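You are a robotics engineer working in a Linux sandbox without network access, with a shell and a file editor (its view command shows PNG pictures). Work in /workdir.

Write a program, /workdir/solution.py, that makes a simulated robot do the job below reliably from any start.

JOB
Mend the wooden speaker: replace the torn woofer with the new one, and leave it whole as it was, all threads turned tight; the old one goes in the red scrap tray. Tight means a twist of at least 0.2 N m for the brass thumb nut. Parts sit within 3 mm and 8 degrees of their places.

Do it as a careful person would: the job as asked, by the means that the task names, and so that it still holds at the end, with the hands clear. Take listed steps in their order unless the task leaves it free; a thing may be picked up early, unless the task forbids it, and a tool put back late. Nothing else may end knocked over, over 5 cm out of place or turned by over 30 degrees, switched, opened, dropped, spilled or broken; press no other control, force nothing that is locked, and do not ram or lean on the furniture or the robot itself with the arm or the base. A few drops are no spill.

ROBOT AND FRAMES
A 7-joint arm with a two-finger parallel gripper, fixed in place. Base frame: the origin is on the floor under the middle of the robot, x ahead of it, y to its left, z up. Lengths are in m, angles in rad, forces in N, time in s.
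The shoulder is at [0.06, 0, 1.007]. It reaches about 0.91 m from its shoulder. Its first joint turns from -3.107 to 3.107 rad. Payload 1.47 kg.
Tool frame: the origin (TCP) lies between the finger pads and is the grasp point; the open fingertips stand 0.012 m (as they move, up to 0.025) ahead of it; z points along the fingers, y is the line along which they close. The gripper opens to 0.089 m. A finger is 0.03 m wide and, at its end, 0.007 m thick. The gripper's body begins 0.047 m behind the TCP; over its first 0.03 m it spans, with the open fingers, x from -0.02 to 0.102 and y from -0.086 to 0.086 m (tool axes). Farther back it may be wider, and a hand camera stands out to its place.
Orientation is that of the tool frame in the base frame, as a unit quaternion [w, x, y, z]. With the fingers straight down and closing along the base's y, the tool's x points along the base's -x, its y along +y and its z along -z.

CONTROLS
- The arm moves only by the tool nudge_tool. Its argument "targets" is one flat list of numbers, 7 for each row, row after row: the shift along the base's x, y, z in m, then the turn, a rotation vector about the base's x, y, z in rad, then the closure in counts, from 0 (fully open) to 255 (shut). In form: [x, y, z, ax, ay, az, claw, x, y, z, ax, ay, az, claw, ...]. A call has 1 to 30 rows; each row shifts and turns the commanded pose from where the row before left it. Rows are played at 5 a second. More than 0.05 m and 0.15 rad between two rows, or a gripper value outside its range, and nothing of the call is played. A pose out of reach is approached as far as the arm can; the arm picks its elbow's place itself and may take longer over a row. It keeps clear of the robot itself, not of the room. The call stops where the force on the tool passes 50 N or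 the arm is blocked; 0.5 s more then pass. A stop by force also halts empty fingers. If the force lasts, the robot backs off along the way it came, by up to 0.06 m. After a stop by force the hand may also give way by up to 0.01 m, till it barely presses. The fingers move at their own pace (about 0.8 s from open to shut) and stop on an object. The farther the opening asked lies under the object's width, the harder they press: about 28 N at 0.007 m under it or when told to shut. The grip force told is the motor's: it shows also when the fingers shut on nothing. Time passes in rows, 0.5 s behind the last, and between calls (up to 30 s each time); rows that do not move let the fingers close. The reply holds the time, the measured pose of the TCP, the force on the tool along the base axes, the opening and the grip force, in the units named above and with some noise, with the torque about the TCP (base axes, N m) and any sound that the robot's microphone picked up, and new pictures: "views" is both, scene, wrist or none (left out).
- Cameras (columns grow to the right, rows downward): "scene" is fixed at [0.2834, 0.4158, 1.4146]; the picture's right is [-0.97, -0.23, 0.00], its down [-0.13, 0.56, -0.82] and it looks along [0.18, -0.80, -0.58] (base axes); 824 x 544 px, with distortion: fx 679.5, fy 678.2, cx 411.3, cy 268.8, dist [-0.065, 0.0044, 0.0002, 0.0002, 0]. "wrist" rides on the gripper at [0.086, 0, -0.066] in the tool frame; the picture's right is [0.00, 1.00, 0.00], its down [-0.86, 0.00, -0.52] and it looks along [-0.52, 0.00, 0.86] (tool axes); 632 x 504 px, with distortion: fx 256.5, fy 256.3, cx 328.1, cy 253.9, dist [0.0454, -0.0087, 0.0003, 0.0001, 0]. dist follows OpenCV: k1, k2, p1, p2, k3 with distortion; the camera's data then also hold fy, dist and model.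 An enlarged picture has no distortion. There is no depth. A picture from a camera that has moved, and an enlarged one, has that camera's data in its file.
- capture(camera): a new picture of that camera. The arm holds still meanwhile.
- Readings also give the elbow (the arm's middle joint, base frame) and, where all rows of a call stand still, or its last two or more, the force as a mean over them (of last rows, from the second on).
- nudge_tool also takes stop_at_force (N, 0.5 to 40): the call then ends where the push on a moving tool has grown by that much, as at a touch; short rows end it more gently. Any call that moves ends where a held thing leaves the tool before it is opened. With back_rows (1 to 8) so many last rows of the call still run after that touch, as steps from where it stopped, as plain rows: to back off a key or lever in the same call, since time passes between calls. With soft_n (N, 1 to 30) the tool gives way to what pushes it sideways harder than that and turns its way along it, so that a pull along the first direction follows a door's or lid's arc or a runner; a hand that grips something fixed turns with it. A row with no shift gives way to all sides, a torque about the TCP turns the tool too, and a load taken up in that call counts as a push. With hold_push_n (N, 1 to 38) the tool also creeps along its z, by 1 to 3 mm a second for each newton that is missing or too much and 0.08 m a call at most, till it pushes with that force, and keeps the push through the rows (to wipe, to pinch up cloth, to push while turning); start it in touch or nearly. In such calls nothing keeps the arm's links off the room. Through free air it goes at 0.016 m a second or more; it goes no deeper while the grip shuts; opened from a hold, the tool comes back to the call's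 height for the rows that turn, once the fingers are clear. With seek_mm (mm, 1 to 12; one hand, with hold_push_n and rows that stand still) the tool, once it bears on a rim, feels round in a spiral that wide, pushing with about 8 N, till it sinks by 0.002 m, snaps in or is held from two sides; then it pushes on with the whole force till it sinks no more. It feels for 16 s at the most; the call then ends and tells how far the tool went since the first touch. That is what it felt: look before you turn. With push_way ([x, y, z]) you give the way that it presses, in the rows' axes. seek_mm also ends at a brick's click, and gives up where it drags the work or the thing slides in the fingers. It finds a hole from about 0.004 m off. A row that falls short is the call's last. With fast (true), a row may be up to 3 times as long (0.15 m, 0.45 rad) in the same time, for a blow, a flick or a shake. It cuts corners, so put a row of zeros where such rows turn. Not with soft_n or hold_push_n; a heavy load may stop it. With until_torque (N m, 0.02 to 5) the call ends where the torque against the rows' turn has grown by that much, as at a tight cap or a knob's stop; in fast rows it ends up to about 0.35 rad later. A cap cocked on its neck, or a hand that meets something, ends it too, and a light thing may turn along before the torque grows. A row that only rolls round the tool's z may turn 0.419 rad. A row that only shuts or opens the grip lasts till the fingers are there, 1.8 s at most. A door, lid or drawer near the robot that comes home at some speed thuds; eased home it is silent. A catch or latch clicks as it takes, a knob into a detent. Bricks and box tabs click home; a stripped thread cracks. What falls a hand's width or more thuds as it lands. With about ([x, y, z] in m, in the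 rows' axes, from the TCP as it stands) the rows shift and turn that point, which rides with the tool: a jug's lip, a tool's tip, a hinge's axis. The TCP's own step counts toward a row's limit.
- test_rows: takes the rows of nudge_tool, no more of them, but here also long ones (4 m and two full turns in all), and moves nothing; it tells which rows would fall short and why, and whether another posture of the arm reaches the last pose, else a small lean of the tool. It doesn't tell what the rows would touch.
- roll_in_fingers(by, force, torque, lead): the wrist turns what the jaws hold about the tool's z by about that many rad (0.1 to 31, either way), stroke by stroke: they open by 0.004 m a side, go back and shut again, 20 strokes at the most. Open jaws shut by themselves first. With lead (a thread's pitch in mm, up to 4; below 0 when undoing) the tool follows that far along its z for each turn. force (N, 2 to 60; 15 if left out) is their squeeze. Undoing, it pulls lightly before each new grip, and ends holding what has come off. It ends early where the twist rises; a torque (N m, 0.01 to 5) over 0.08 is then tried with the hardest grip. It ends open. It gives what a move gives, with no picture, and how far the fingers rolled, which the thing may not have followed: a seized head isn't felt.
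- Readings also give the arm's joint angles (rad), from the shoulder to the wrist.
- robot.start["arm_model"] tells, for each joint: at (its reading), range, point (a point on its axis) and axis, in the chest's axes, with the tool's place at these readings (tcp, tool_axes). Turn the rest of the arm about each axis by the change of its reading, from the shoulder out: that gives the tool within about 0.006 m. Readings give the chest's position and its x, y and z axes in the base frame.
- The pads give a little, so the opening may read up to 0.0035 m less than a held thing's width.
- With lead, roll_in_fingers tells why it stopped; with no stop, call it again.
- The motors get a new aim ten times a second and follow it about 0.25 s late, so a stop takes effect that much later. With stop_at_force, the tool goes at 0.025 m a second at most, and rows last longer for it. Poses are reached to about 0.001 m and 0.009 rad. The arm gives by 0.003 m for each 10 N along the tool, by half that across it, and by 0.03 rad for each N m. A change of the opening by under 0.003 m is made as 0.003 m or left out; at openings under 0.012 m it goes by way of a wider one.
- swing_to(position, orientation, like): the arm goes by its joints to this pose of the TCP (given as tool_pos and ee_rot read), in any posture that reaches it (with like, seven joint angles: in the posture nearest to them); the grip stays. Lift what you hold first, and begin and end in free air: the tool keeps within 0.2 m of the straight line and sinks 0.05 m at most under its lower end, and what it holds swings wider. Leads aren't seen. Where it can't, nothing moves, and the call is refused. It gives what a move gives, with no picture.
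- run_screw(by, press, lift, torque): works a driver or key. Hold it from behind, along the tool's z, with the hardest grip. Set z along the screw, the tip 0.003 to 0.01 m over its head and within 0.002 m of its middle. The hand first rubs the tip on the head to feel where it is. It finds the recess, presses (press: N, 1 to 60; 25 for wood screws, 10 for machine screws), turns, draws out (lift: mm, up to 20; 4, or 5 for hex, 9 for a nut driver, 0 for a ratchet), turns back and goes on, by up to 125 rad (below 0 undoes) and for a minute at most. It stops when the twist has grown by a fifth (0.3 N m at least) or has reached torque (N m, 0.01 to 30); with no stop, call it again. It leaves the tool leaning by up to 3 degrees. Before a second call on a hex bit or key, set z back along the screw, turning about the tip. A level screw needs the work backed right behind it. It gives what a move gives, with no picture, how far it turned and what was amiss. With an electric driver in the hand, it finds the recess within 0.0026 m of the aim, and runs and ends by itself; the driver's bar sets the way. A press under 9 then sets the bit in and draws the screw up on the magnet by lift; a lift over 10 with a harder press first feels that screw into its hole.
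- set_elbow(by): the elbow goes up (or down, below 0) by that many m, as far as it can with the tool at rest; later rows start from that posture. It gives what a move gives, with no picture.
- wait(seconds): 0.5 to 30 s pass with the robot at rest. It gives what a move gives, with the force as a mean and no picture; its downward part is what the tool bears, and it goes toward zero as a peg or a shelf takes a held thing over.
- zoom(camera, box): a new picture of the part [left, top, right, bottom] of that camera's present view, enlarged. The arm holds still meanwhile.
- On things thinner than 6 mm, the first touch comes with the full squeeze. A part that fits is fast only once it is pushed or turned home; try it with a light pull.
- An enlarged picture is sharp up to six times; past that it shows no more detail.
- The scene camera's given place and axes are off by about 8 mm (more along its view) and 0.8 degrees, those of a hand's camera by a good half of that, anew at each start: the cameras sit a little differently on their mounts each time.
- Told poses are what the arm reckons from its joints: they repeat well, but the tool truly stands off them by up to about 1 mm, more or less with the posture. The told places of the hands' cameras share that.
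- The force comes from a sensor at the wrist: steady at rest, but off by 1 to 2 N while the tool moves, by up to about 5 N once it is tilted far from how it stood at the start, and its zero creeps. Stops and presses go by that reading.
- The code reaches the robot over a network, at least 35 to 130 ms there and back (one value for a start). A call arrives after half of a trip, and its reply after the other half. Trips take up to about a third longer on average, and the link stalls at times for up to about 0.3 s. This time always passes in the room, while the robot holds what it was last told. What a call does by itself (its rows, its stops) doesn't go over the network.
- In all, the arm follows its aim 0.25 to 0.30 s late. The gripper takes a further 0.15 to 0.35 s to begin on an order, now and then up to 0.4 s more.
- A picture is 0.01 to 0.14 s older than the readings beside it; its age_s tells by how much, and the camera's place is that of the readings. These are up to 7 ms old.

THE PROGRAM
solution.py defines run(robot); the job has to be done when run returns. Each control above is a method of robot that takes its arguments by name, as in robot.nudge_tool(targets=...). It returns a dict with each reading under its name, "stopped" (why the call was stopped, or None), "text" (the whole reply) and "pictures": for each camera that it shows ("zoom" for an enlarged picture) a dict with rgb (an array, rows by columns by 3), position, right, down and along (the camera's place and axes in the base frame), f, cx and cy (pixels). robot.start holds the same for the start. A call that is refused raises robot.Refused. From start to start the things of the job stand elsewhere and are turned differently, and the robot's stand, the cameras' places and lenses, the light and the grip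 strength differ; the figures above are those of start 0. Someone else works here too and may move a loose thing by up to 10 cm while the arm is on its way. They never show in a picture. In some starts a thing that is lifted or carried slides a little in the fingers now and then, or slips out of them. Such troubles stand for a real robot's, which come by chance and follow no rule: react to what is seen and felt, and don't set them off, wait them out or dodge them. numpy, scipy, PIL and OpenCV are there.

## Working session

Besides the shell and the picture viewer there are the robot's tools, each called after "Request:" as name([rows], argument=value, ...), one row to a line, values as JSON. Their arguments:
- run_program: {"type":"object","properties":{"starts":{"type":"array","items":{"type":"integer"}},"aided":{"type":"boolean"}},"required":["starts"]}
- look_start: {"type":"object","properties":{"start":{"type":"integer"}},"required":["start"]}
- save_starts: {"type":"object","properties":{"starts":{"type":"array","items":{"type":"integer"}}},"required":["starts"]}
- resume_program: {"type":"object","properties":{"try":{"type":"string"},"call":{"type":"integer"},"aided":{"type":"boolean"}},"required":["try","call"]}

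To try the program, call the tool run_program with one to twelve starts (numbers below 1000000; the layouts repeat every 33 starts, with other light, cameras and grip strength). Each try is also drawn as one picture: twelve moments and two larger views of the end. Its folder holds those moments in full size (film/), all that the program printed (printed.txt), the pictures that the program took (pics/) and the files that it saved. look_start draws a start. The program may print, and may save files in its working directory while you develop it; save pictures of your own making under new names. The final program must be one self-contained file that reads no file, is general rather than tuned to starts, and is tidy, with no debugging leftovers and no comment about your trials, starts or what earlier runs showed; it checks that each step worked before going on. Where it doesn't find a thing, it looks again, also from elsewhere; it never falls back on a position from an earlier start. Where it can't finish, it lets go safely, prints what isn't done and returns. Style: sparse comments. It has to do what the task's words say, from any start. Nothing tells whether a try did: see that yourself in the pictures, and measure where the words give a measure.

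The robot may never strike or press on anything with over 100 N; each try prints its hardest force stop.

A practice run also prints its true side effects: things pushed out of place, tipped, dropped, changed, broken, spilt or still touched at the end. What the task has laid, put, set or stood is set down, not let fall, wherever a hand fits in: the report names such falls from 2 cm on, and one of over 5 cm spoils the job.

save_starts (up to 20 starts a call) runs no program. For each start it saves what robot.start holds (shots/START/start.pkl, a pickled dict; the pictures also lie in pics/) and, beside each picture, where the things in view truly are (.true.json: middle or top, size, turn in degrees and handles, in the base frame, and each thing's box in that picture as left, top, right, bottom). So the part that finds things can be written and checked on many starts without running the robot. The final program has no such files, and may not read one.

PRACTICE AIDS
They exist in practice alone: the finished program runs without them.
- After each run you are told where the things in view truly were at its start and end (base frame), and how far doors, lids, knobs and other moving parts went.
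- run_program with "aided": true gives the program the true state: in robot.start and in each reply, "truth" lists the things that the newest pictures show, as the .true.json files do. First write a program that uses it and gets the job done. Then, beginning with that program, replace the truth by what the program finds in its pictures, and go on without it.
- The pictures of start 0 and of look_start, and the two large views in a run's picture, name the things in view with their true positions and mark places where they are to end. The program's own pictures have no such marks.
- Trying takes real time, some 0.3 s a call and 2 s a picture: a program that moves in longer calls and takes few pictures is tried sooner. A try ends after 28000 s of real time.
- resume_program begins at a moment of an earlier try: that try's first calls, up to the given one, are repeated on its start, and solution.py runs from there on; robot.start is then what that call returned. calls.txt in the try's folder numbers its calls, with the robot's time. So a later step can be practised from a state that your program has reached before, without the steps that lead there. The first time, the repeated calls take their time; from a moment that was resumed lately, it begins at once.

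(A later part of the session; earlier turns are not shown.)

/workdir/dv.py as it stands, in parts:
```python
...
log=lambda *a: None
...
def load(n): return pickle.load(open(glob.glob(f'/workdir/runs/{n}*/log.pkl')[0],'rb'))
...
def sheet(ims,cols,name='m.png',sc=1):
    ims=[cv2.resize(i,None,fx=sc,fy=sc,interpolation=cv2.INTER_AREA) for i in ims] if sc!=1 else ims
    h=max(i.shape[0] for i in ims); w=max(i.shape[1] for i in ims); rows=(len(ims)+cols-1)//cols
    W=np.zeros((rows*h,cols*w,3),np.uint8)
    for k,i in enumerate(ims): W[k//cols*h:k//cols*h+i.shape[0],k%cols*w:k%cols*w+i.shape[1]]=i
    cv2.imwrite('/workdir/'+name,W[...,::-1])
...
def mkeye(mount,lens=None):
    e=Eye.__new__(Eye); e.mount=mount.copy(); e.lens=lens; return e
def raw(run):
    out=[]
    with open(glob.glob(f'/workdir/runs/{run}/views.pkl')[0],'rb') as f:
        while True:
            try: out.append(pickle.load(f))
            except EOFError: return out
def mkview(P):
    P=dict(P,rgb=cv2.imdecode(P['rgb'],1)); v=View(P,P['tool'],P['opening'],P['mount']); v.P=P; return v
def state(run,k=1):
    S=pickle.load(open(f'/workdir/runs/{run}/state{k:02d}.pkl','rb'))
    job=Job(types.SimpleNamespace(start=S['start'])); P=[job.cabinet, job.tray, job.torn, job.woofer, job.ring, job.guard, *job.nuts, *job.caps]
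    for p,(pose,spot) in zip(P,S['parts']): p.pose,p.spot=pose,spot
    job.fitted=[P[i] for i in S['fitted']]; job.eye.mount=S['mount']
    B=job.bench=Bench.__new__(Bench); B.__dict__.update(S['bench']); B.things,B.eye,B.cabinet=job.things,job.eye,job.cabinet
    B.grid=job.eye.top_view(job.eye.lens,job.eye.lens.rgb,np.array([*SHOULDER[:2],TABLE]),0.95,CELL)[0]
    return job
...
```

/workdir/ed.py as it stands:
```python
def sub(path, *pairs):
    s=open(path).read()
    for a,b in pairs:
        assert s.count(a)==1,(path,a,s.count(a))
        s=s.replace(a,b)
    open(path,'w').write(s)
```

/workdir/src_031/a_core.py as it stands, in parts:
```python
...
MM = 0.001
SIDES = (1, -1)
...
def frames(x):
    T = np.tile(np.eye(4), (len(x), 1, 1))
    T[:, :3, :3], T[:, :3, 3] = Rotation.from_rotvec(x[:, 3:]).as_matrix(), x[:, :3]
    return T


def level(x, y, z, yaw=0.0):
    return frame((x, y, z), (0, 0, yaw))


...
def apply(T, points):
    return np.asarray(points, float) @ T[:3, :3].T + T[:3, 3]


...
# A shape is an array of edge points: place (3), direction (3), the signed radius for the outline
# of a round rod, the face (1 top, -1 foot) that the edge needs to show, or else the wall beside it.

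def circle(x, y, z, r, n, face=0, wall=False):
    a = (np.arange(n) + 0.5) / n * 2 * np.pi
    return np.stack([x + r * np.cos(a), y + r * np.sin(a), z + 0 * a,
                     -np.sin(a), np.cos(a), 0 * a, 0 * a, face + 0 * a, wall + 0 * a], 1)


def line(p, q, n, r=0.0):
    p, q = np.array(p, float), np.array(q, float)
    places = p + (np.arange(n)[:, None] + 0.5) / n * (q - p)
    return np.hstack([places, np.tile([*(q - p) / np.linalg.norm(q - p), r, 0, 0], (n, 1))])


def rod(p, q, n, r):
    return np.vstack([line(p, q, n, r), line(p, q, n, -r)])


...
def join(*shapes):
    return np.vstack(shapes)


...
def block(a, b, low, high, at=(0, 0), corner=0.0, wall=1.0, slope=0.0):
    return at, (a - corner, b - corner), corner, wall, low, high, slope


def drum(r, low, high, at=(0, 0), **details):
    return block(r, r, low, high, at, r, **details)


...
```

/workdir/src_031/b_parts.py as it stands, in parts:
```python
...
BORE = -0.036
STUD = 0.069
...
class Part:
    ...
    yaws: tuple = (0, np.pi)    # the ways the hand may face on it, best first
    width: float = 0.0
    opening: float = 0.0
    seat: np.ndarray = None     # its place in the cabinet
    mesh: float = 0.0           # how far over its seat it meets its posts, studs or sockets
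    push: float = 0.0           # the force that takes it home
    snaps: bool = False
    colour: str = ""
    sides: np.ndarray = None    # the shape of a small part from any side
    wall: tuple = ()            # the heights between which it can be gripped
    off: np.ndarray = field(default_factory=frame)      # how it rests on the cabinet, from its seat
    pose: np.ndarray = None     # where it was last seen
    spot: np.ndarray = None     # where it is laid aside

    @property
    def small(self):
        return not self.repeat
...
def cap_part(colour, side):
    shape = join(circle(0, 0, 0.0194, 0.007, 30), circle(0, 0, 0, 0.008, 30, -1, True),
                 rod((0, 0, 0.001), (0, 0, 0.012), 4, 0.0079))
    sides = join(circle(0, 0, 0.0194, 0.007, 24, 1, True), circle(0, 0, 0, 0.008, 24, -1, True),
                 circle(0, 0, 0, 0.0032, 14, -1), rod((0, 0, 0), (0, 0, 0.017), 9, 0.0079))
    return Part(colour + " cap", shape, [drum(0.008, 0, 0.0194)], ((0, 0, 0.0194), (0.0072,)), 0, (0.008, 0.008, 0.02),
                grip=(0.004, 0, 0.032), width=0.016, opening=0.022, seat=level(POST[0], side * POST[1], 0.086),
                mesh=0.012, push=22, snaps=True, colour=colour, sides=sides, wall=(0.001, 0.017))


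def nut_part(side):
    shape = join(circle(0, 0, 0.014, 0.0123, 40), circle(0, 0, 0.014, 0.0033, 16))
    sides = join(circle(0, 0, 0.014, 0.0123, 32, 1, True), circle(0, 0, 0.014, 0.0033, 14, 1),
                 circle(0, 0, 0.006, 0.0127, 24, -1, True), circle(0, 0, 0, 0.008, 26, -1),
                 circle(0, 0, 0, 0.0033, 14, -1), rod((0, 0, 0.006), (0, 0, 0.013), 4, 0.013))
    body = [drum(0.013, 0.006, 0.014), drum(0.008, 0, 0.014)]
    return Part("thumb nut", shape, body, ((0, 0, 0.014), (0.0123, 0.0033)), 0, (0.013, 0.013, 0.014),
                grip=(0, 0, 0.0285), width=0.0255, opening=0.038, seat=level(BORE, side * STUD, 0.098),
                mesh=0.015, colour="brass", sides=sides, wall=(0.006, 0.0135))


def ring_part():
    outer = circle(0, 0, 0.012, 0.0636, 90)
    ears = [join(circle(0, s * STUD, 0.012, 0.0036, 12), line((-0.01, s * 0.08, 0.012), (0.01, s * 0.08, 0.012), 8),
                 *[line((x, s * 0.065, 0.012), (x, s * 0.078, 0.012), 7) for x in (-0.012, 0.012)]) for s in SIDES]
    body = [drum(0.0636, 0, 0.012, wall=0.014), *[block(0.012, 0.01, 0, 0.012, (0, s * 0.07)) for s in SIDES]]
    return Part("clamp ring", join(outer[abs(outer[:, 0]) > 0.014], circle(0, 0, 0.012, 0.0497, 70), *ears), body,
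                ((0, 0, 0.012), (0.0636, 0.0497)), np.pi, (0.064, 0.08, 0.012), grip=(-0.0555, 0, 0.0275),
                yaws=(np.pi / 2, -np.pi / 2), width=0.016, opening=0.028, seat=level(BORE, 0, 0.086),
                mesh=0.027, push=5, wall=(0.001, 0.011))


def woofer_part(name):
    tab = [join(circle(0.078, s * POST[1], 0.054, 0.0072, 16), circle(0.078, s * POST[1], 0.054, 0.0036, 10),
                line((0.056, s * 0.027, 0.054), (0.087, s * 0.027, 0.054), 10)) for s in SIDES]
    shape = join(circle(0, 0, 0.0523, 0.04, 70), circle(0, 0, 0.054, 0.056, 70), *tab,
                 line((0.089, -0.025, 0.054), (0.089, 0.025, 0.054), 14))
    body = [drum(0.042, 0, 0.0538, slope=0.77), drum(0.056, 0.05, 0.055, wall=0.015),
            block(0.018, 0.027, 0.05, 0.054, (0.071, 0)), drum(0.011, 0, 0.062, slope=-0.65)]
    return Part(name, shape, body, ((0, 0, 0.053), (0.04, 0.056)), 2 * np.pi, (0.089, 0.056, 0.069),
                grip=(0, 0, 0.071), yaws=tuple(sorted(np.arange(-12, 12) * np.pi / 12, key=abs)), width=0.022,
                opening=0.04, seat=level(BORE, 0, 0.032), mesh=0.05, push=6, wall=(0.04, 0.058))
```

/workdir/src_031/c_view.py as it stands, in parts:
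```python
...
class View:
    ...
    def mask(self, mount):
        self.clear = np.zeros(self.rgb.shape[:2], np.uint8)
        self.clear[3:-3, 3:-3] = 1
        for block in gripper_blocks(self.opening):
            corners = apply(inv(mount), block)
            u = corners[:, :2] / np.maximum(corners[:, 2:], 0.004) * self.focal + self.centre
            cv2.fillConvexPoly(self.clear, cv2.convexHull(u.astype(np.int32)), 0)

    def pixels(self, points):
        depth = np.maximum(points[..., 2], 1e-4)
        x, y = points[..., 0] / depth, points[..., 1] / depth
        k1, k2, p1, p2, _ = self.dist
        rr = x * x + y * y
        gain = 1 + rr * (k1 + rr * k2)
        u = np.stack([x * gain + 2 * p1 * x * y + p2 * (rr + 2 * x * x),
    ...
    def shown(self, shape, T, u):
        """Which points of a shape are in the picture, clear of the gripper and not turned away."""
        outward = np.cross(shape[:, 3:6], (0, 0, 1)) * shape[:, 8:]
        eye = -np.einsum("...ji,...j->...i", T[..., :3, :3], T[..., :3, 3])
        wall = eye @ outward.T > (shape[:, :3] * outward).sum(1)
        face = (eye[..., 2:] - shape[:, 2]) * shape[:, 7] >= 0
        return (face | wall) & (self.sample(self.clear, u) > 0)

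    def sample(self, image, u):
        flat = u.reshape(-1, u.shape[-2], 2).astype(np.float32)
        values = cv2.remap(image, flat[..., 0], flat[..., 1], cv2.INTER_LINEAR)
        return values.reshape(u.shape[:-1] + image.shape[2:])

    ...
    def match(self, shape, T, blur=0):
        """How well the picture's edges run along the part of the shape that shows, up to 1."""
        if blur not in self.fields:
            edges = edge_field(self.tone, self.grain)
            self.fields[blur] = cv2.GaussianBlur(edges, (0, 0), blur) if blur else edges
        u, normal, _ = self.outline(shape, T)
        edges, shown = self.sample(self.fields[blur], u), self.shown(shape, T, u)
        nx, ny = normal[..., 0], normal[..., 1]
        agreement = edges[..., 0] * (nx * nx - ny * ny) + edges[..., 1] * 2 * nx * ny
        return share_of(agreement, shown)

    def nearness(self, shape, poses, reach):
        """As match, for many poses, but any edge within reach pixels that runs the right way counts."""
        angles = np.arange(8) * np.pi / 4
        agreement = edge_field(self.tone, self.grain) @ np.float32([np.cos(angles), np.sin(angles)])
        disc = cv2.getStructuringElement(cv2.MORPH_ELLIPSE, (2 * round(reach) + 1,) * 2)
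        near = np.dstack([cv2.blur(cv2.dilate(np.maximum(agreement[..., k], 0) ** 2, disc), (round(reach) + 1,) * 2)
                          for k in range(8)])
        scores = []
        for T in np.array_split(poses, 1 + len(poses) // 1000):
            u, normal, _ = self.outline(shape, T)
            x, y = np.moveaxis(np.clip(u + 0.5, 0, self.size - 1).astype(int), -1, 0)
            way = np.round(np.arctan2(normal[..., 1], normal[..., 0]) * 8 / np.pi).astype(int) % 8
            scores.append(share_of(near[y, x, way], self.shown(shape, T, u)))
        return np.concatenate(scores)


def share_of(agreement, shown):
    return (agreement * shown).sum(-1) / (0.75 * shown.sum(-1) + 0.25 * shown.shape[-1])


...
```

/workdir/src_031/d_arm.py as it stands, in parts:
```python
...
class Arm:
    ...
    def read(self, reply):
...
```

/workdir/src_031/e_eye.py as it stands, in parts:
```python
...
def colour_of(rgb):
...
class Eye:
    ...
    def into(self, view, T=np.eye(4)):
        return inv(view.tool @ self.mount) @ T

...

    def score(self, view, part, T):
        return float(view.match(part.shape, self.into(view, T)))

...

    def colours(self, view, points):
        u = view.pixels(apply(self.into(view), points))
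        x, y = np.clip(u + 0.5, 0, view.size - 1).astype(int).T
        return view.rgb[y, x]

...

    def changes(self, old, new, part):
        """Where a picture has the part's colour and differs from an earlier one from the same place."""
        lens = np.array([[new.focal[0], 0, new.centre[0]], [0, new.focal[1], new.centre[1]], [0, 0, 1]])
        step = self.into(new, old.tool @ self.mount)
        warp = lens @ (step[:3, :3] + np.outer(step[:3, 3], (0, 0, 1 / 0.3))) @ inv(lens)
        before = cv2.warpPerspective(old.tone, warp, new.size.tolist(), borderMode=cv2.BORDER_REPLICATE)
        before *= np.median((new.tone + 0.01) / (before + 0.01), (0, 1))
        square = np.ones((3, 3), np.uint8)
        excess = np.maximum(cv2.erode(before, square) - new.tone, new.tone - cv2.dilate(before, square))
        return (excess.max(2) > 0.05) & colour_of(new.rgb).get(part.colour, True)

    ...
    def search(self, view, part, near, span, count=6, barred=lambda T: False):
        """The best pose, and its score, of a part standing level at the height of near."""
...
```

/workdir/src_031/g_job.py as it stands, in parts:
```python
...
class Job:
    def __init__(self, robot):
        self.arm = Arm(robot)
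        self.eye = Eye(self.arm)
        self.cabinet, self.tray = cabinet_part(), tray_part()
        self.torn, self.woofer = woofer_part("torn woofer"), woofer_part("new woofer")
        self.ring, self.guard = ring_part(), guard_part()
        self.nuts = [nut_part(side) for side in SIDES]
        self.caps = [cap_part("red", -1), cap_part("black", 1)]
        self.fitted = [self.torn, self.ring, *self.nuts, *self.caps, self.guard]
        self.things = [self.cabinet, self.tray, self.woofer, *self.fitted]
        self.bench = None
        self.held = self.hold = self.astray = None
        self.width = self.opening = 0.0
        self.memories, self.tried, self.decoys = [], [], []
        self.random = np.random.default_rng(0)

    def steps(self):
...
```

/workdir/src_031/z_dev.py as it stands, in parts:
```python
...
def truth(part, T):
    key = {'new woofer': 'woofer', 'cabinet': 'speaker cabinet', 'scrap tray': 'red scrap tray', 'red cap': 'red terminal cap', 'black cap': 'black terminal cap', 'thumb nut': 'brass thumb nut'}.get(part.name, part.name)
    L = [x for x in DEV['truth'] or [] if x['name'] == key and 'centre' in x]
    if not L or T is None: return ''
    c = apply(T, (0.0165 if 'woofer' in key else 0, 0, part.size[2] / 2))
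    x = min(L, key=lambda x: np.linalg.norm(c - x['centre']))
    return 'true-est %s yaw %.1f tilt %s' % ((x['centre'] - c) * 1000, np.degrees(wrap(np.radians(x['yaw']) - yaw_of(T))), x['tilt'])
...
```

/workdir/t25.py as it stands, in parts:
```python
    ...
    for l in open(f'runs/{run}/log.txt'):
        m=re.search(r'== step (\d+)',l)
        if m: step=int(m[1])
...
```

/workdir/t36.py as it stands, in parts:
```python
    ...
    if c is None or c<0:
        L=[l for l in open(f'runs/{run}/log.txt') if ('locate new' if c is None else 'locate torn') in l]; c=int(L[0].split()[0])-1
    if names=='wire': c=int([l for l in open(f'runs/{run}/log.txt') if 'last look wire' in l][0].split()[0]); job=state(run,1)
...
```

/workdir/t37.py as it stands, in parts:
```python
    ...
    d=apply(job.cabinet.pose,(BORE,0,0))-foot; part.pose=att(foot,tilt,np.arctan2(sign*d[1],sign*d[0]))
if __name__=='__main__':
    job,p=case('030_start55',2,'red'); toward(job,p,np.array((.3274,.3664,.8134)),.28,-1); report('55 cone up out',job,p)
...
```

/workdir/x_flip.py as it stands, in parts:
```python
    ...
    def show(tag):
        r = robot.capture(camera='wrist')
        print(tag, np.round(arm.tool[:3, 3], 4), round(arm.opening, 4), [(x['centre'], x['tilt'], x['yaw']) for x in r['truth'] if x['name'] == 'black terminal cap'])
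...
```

View /workdir/m.png

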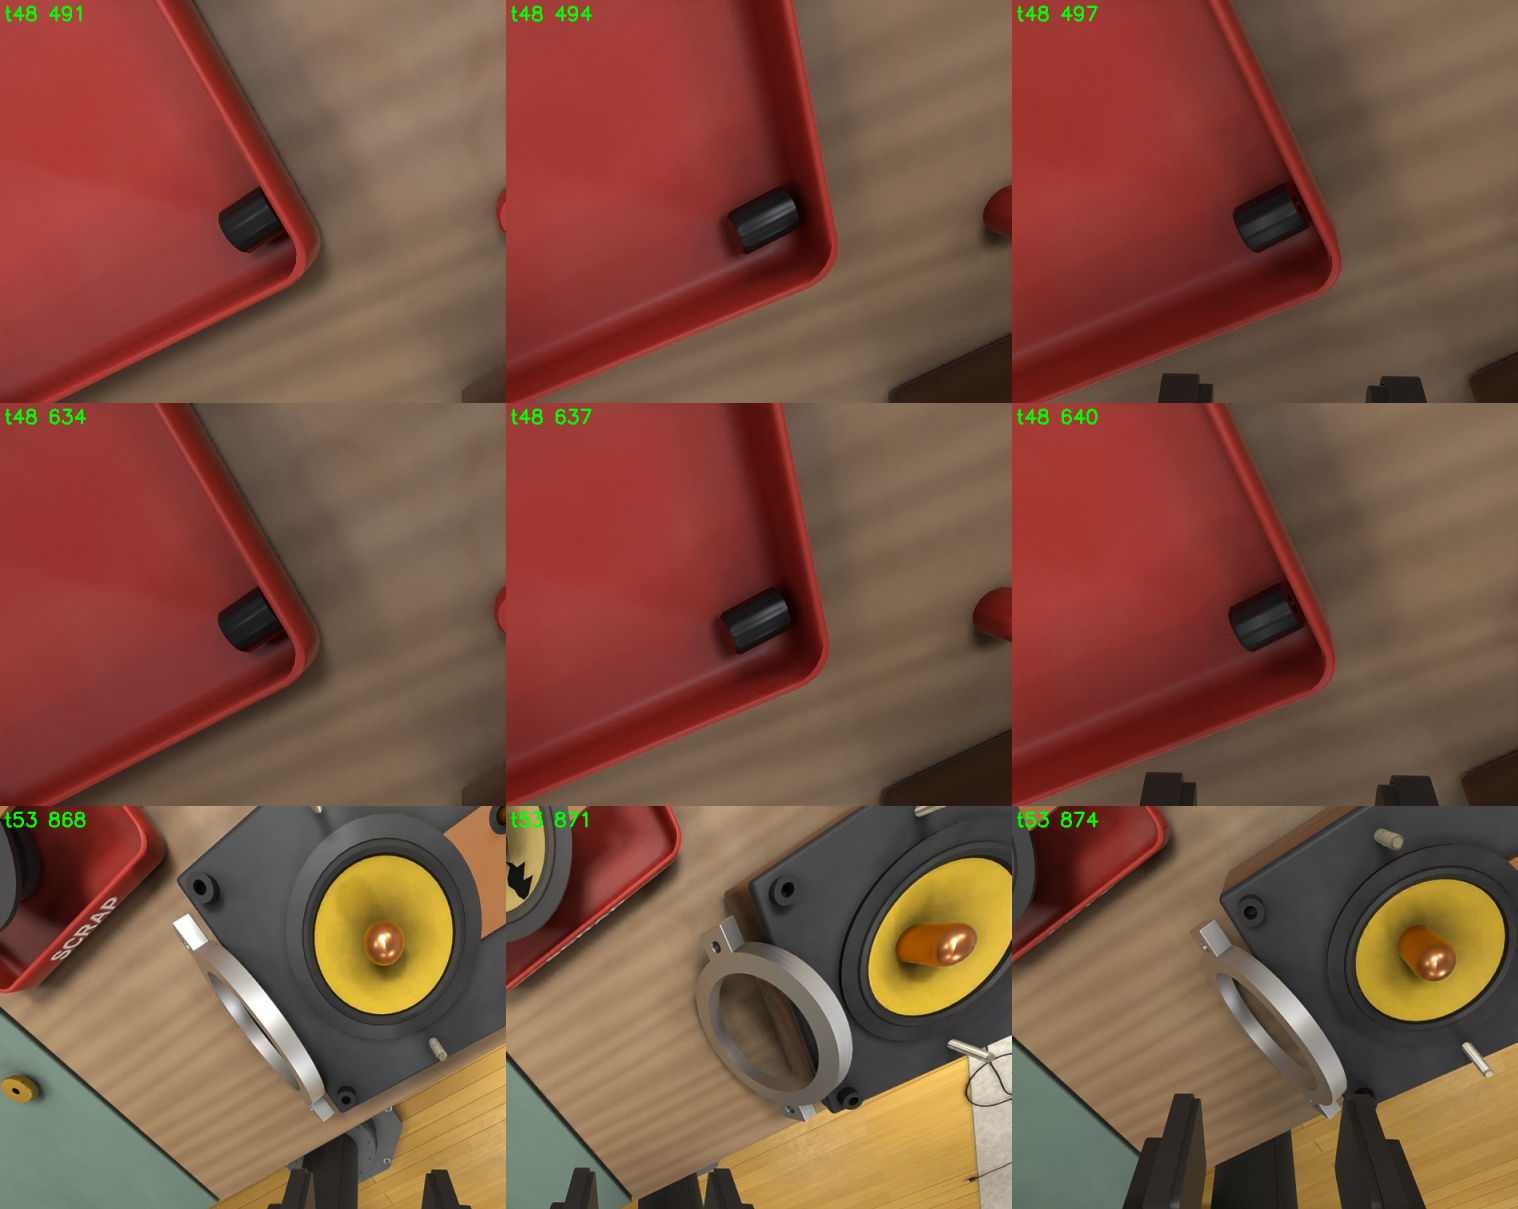

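```bash
cd /workdir
mkdir -p ds && cat > ds.py <<'E'
from dv import *
import re,sys
KEY={'new woofer':'woofer','red cap':'red terminal cap','black cap':'black terminal cap','thumb nut':'brass thumb nut'}
def parts(job): return [job.cabinet, job.tray, job.torn, job.woofer, job.ring, job.guard, *job.nuts, *job.caps]
def build(run):
    L=open(f'runs/{run}/log.txt').read().split('\n'); ex=[]; k=0
    for l in L:
        m=re.search(r'== step (\d+)',l)
        if m: k=int(m[1])
        m=re.match(r' *(\d+) +\d+ examine (.*?) \[(.*?)\] (.*)',l)
        if m: ex.append((int(m[1]),k,m[2],np.array(m[3].split(),float)/100,m[4]))
    if not ex: return []
    R=raw(run); out=[]
    for call,k,name,place,rest in ex:
        V=[P for P in R if P['call']<=call][-3:]
        job=state(run,k); part=job.steps()[k][1]
        if part.name!=name or call-V[0]['call']>10: continue
        others=[o for o in job.nuts if o is not part]
        tr=[x for P in V for x in P['truth'] or [] if x['name']==KEY.get(name,name) and 'centre' in x]
        if part in job.nuts: tr=[x for x in tr if np.linalg.norm(x['centre']-apply(others[0].pose,(0,0,.007)))>.012]
        t=tr[0] if tr else None
        pos=t is not None and abs(np.array(t['centre'])-place)[:2].max()<(.04 if part.small else .11)
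        e=dict(run=run,k=k,call=call,name=name,place=place,old=rest,true=t and (np.array(t['centre']),t['tilt']),pos=pos)
        pickle.dump([{a:b for a,b in P.items() if a!='truth'} for P in V],open(f'ds/{run}_{call}.pkl','wb')); out.append(e)
    return out
if __name__=='__main__':
    E=pickle.load(open('ds/index.pkl','rb')) if os.path.exists('ds/index.pkl') else []
    done={e['run'] for e in E}
    for f in sorted(glob.glob('runs/02[5-9]*/log.txt')+glob.glob('runs/03*/log.txt')+glob.glob('runs/04*/log.txt')):
        run=f.split('/')[1]
        if run not in done:
            try: E+=build(run)
            except Exception as x: print(run,repr(x))
    pickle.dump(E,open('ds/index.pkl','wb'))
    import collections; print(collections.Counter((e['name'],e['pos']) for e in E))
E
time python ds.py
```

```text
Counter({('black cap', np.False_): 194, ('thumb nut', np.True_): 147, ('black cap', np.True_): 133, ('red cap', np.True_): 124, ('red cap', np.False_): 81, ('clamp ring', np.True_): 80, ('clamp ring', np.False_): 79, ('thumb nut', np.False_): 58, ('wire guard', np.True_): 28, ('new woofer', np.True_): 24, ('torn woofer', np.True_): 8})
real	0m32.541s
user	0m20.330s
sys	0m6.794s
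```

```bash
cd /workdir && python - <<'E'
from dv import *
V=raw('031_start59'); ims=[]
for c in (415,427):
    v=mkview([P for P in V if P['call']==c][0]); eye=mkeye(v.P['mount'])
    u=v.pixels(apply(eye.into(v),(.603,.0565,.8227))).astype(int); ims.append(cv2.resize(v.rgb[u[1]-80:u[1]+80,u[0]-80:u[0]+80],None,fx=4,fy=4,interpolation=cv2.INTER_CUBIC))
V=raw('030_start60')
for c in (496,505):
    v=mkview([P for P in V if P['call']==c][0]); eye=mkeye(v.P['mount'])
    u=v.pixels(apply(eye.into(v),(.6107,-.0232,.822))).astype(int); ims.append(cv2.resize(v.rgb[u[1]-80:u[1]+80,u[0]-80:u[0]+80],None,fx=4,fy=4,interpolation=cv2.INTER_CUBIC))
sheet(ims,2)
E
```

```text
(no output)
```

View /workdir/m.png

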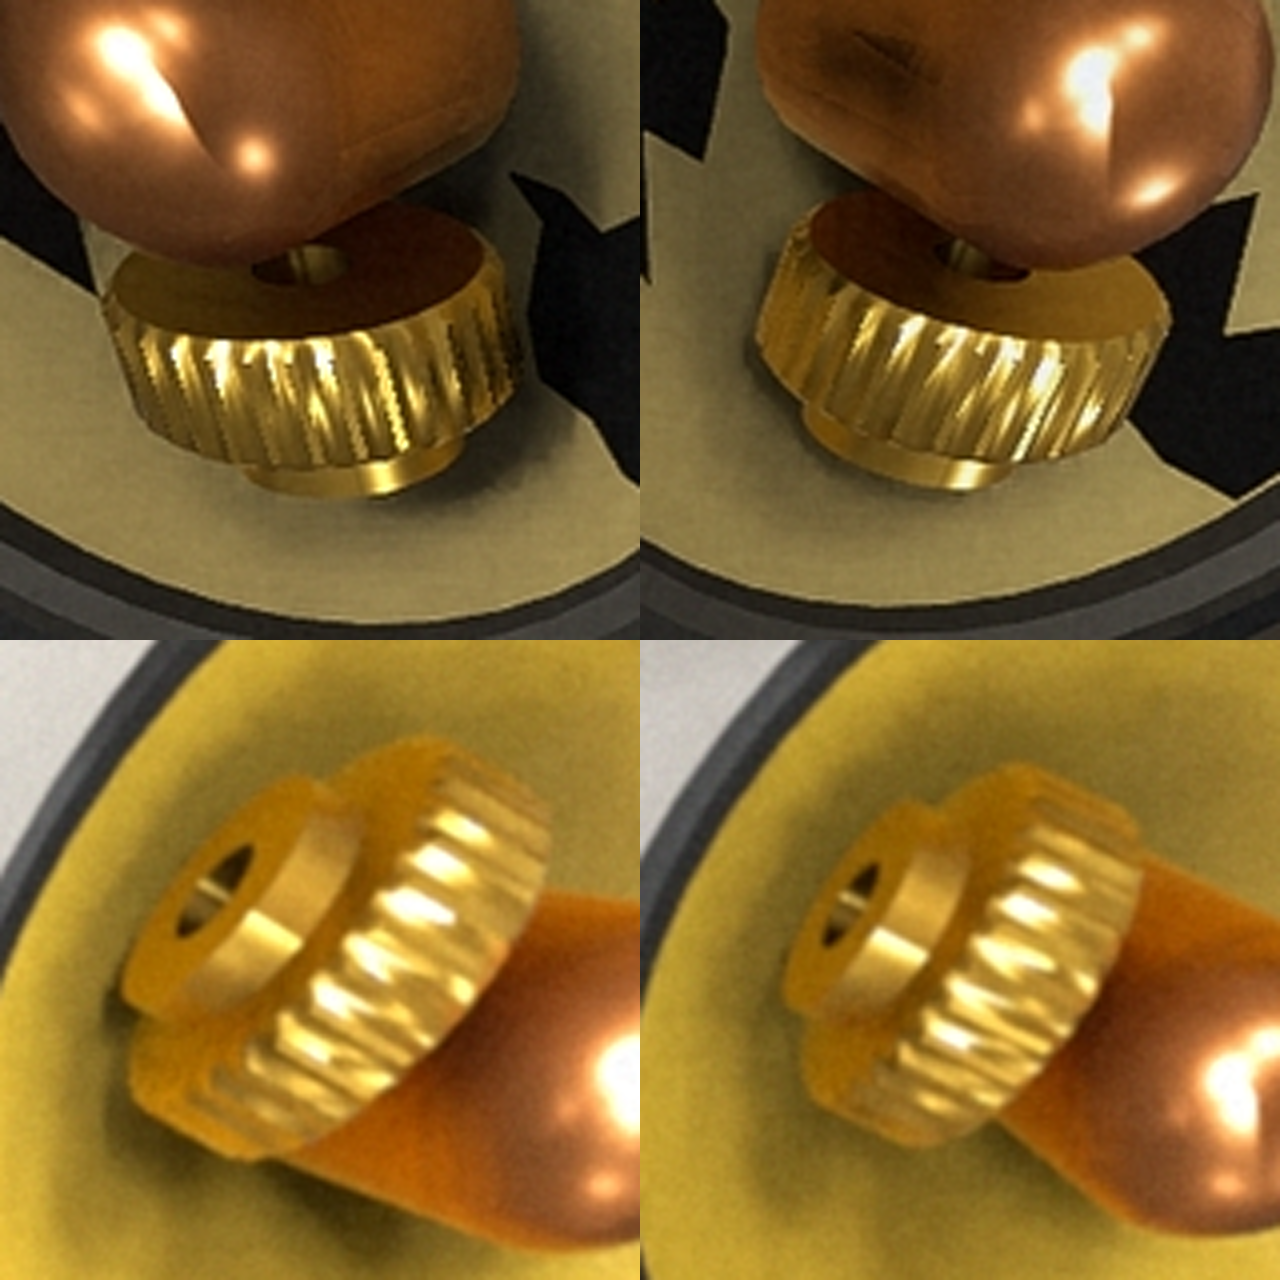

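```bash
cd /workdir && python - <<'E'
from ed import sub
sub('src/a_core.py',
("""def line(p, q, n, r=0.0):""","""def knurl(z, r, n):
    ridges = circle(0, 0, z, r, n, wall=1)
    ridges[:, 3:6] = 0.01 * ridges[:, 3:6] + (0, 0, 1)
    return ridges


def line(p, q, n, r=0.0, face=0):"""),
("""np.tile([*(q - p) / np.linalg.norm(q - p), r, 0, 0], (n, 1))""","""np.tile([*(q - p) / np.linalg.norm(q - p), r, face, 0], (n, 1))"""),
("def circle(x, y, z, r, n, face=0, wall=False):","def circle(x, y, z, r, n, face=0, wall=0):"),
("""# of a round rod, the face (1 top, -1 foot) that the edge needs to show, or else the wall beside it.""",
"""# of a round rod, and what has to show with the edge: a face (1 top, -1 foot) or a wall (1 outer, -1 inner)."""))
sub('src/b_parts.py',
("circle(0, 0, 0, 0.008, 30, -1, True),","circle(0, 0, 0, 0.008, 30, -1, 1),"),
("circle(0, 0, 0.0194, 0.007, 24, 1, True), circle(0, 0, 0, 0.008, 24, -1, True),","circle(0, 0, 0.0194, 0.007, 24, 1, 1), circle(0, 0, 0, 0.008, 24, -1, 1),"),
("circle(0, 0, 0.014, 0.0123, 32, 1, True),","circle(0, 0, 0.014, 0.0123, 32, 1, 1),"),
("circle(0, 0, 0.006, 0.0127, 24, -1, True), circle(0, 0, 0, 0.008, 26, -1),","circle(0, 0, 0.006, 0.0127, 24, -1, 1), circle(0, 0, 0, 0.008, 26, -1, 1),"),
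("rod((0, 0, 0.006), (0, 0, 0.013), 4, 0.013))","rod((0, 0, 0.006), (0, 0, 0.013), 4, 0.013),\n                 knurl(0.008, 0.0127, 19), knurl(0.012, 0.0127, 21))"),
("""def ring_part():
    outer = circle(0, 0, 0.012, 0.0636, 90)
    ears = [join(circle(0, s * STUD, 0.012, 0.0036, 12), line((-0.01, s * 0.08, 0.012), (0.01, s * 0.08, 0.012), 8),
                 *[line((x, s * 0.065, 0.012), (x, s * 0.078, 0.012), 7) for x in (-0.012, 0.012)]) for s in SIDES]
    body = [drum(0.0636, 0, 0.012, wall=0.014), *[block(0.012, 0.01, 0, 0.012, (0, s * 0.07)) for s in SIDES]]
    return Part("clamp ring", join(outer[abs(outer[:, 0]) > 0.014], circle(0, 0, 0.012, 0.0497, 70), *ears), body,
                ((0, 0, 0.012), (0.0636, 0.0497)), np.pi, (0.064, 0.08, 0.012), grip=(-0.0555, 0, 0.0275),
                yaws=(np.pi / 2, -np.pi / 2), width=0.016, opening=0.028, seat=level(BORE, 0, 0.086),
                mesh=0.027, push=5, wall=(0.001, 0.011))
""","""def ring_face(z, face):
    outer = circle(0, 0, z, 0.0636, 90, face, 1)
    ears = [join(circle(0, s * STUD, z, 0.0036, 12, face), line((-0.01, s * 0.08, z), (0.01, s * 0.08, z), 8, 0, face),
                 *[line((x, s * 0.065, z), (x, s * 0.078, z), 7, 0, face) for x in (-0.012, 0.012)]) for s in SIDES]
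    return join(outer[abs(outer[:, 0]) > 0.014], circle(0, 0, z, 0.0497, 70, face, -1), *ears)


def ring_part():
    top, foot = ring_face(0.012, 1), ring_face(0, -1)
    body = [drum(0.0636, 0, 0.012, wall=0.014), *[block(0.012, 0.01, 0, 0.012, (0, s * 0.07)) for s in SIDES]]
    return Part("clamp ring", top, body, ((0, 0, 0.012), (0.0636, 0.0497)), np.pi, (0.064, 0.08, 0.012),
                grip=(-0.0555, 0, 0.0275), yaws=(np.pi / 2, -np.pi / 2), width=0.016, opening=0.028,
                seat=level(BORE, 0, 0.086), mesh=0.027, push=5, sides=join(top, foot), wall=(0.001, 0.011))
"""),
("""    body = [drum(0.042, 0, 0.0538, slope=0.77), drum(0.056, 0.05, 0.055, wall=0.015),
""","""    shape[:, 7] = 1
    body = [drum(0.031, 0, 0.03), drum(0.042, 0.03, 0.0538, slope=0.77), drum(0.056, 0.05, 0.055, wall=0.015),
"""),
("    sides: np.ndarray = None    # the shape of a small part from any side","    sides: np.ndarray = None    # its shape from any side, if that has more edges"),
)
sub('src/c_view.py',
("""            cv2.fillConvexPoly(self.clear, cv2.convexHull(u.astype(np.int32)), 0)
""","""            cv2.fillConvexPoly(self.clear, cv2.convexHull(u.astype(np.int32)), 0)
        self.depth = 9 * np.float32(self.clear)

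    def rays(self, step):
        u = np.mgrid[step // 2:self.size[0]:step, step // 2:self.size[1]:step].T.astype(float)
        flat = cv2.undistortPoints(((u - self.centre) / self.focal).reshape(-1, 1, 2), np.eye(3), self.dist)
        return np.dstack([flat.reshape(u.shape), np.ones(u.shape[:2])])
"""),
("""clear of the gripper and not turned away.""","""not hidden and not turned away."""),
("""        face = (eye[..., 2:] - shape[:, 2]) * shape[:, 7] >= 0
        return (face | wall) & (self.sample(self.clear, u) > 0)
""","""        face = (eye[..., 2:] - shape[:, 2]) * shape[:, 7] > 0
        depth = np.maximum(T[..., 2, :3] @ shape[:, :3].T + T[..., 2, 3:], 0)
        return (face | wall | ~shape[:, 7:].any(1)) & (self.sample(self.depth, u) > depth)
"""),
("""        \"\"\"How well the picture's edges run along the part of the shape that shows, up to 1.\"\"\"""","""        \"\"\"A tally of how well the picture's edges run along the part of the shape that shows.\"\"\""""),
("        return share_of(agreement, shown)\n","        return tally(agreement, shown)\n"),
("scores.append(share_of(near[y, x, way], self.shown(shape, T, u)))\n        return np.concatenate(scores)","scores.append(tally(near[y, x, way], self.shown(shape, T, u)))\n        return np.hstack(scores)"),
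("""def share_of(agreement, shown):
    return (agreement * shown).sum(-1) / (0.75 * shown.sum(-1) + 0.25 * shown.shape[-1])
""","""def tally(agreement, shown):
    \"\"\"The sum that was reached and the one that could have been; hidden points count a little.\"\"\"
    return np.array([(agreement * shown).sum(-1), 0.75 * shown.sum(-1) + 0.25 * shown.shape[-1]])
"""))
s=open('src/e_eye.py').read()
a=s.index("    def score(self, view, part, T):"); b=s.index("    def colours(self")
s=s[:a]+'''    def score(self, views, shape, poses, blur=0):
        return np.divide(*sum(view.match(shape, self.into(view, poses), blur) for view in views))

    def rating(self, views, part, T):
        """The score, allowing for small errors; for a small part, less what it would score on the clutter beside it."""
        def best(shifts):
            shifts = frames(np.pad(shifts, ((0, 0), (0, 4))))
            tallies = [view.match(part.shape, shifts @ self.into(view, T)) for view in views]
            return np.divide(*sum(one[:, np.argmax(np.divide(*one))] for one in tallies))

        near = best(np.mgrid[-5:6, -5:6].reshape(2, -1).T * 0.2 * MM)
        return 1.5 * near - best(circle(0, 0, 0, 3 * MM, 32)[:, :2]) if part.small else near

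'''+s[b:]
a=s.index("    def colours(self"); b=s.index("    def changes(self")
s=s[:a]+'''    def sees(self, view, points):
        """The pixels of these points, and which of them show."""
        near = apply(self.into(view), points)
        u = view.pixels(near)
        return u, view.sample(view.depth, u) > np.maximum(near[..., 2], 0)

    def coloured(self, views, part, points):
        """For each point, in what share of the pictures that show it it has the part's colour."""
        hits, looks = 0.05, 0.1
        for view in views:
            u, seen = self.sees(view, points.reshape(-1, 1000 if len(points) % 1000 == 0 else len(points), 3))
            hits, looks = hits + seen * colour_of(view.sample(view.rgb, u))[part.colour], looks + seen
        return np.ravel(hits / looks)

'''+s[b:]
open('src/e_eye.py','w').write(s)
E
grep -n "score(\|\.match(\|colours\|has_colour\|hidden" src/*.py
```

```text
src/c_view.py:75:        """Which points of a shape are in the picture, not hidden and not turned away."""
src/c_view.py:134:    """The sum that was reached and the one that could have been; hidden points count a little."""
src/e_eye.py:83:    def score(self, views, shape, poses, blur=0):
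src/e_eye.py:84:        return np.divide(*sum(view.match(shape, self.into(view, poses), blur) for view in views))
src/e_eye.py:90:            tallies = [view.match(part.shape, shifts @ self.into(view, T)) for view in views]
src/e_eye.py:131:            order = np.argsort(-sum(view.match(sparse, self.into(view, poses), round(blur * pixels, 1))
src/e_eye.py:137:        scores = [np.mean([self.score(view, part, P) for view in views]) for P in (stayed, shifted)]
src/e_eye.py:143:            middles = middles[np.all([colour_of(self.colours(view, middles))[part.colour] for view in views], 0)]
src/e_eye.py:173:        other = others[np.argmax(sum(view.match(part.shape, self.into(view, others @ to_foot), 1.0) for view in views))]
src/e_eye.py:175:        return best_of((T, self.rating(views, part, T)) for T in found if self.has_colour(views, part, T))
src/e_eye.py:185:            T = poses[np.argmax(view.match(part.shape, self.into(view, poses), 1.0))]
src/e_eye.py:191:            score = self.score(view, part, T)
src/e_eye.py:208:        return best_of((T, self.score(view, tray, T)) for T in poses)
src/f_bench.py:169:    def hidden(self, points, tool):
src/f_bench.py:182:            seen = (new.sample(new.clear & old.clear, u) > 0) & ~self.hidden(points, new.tool)
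src/g_job.py:123:        for T in sorted(tools, key=lambda T: bool(self.bench.hidden(place, T))):
src/g_job.py:432:        log('hold', part.name, diff(old, T), round(score, 2), round(self.eye.score(view, part, old), 2), truth(part, T))  #dbg
```

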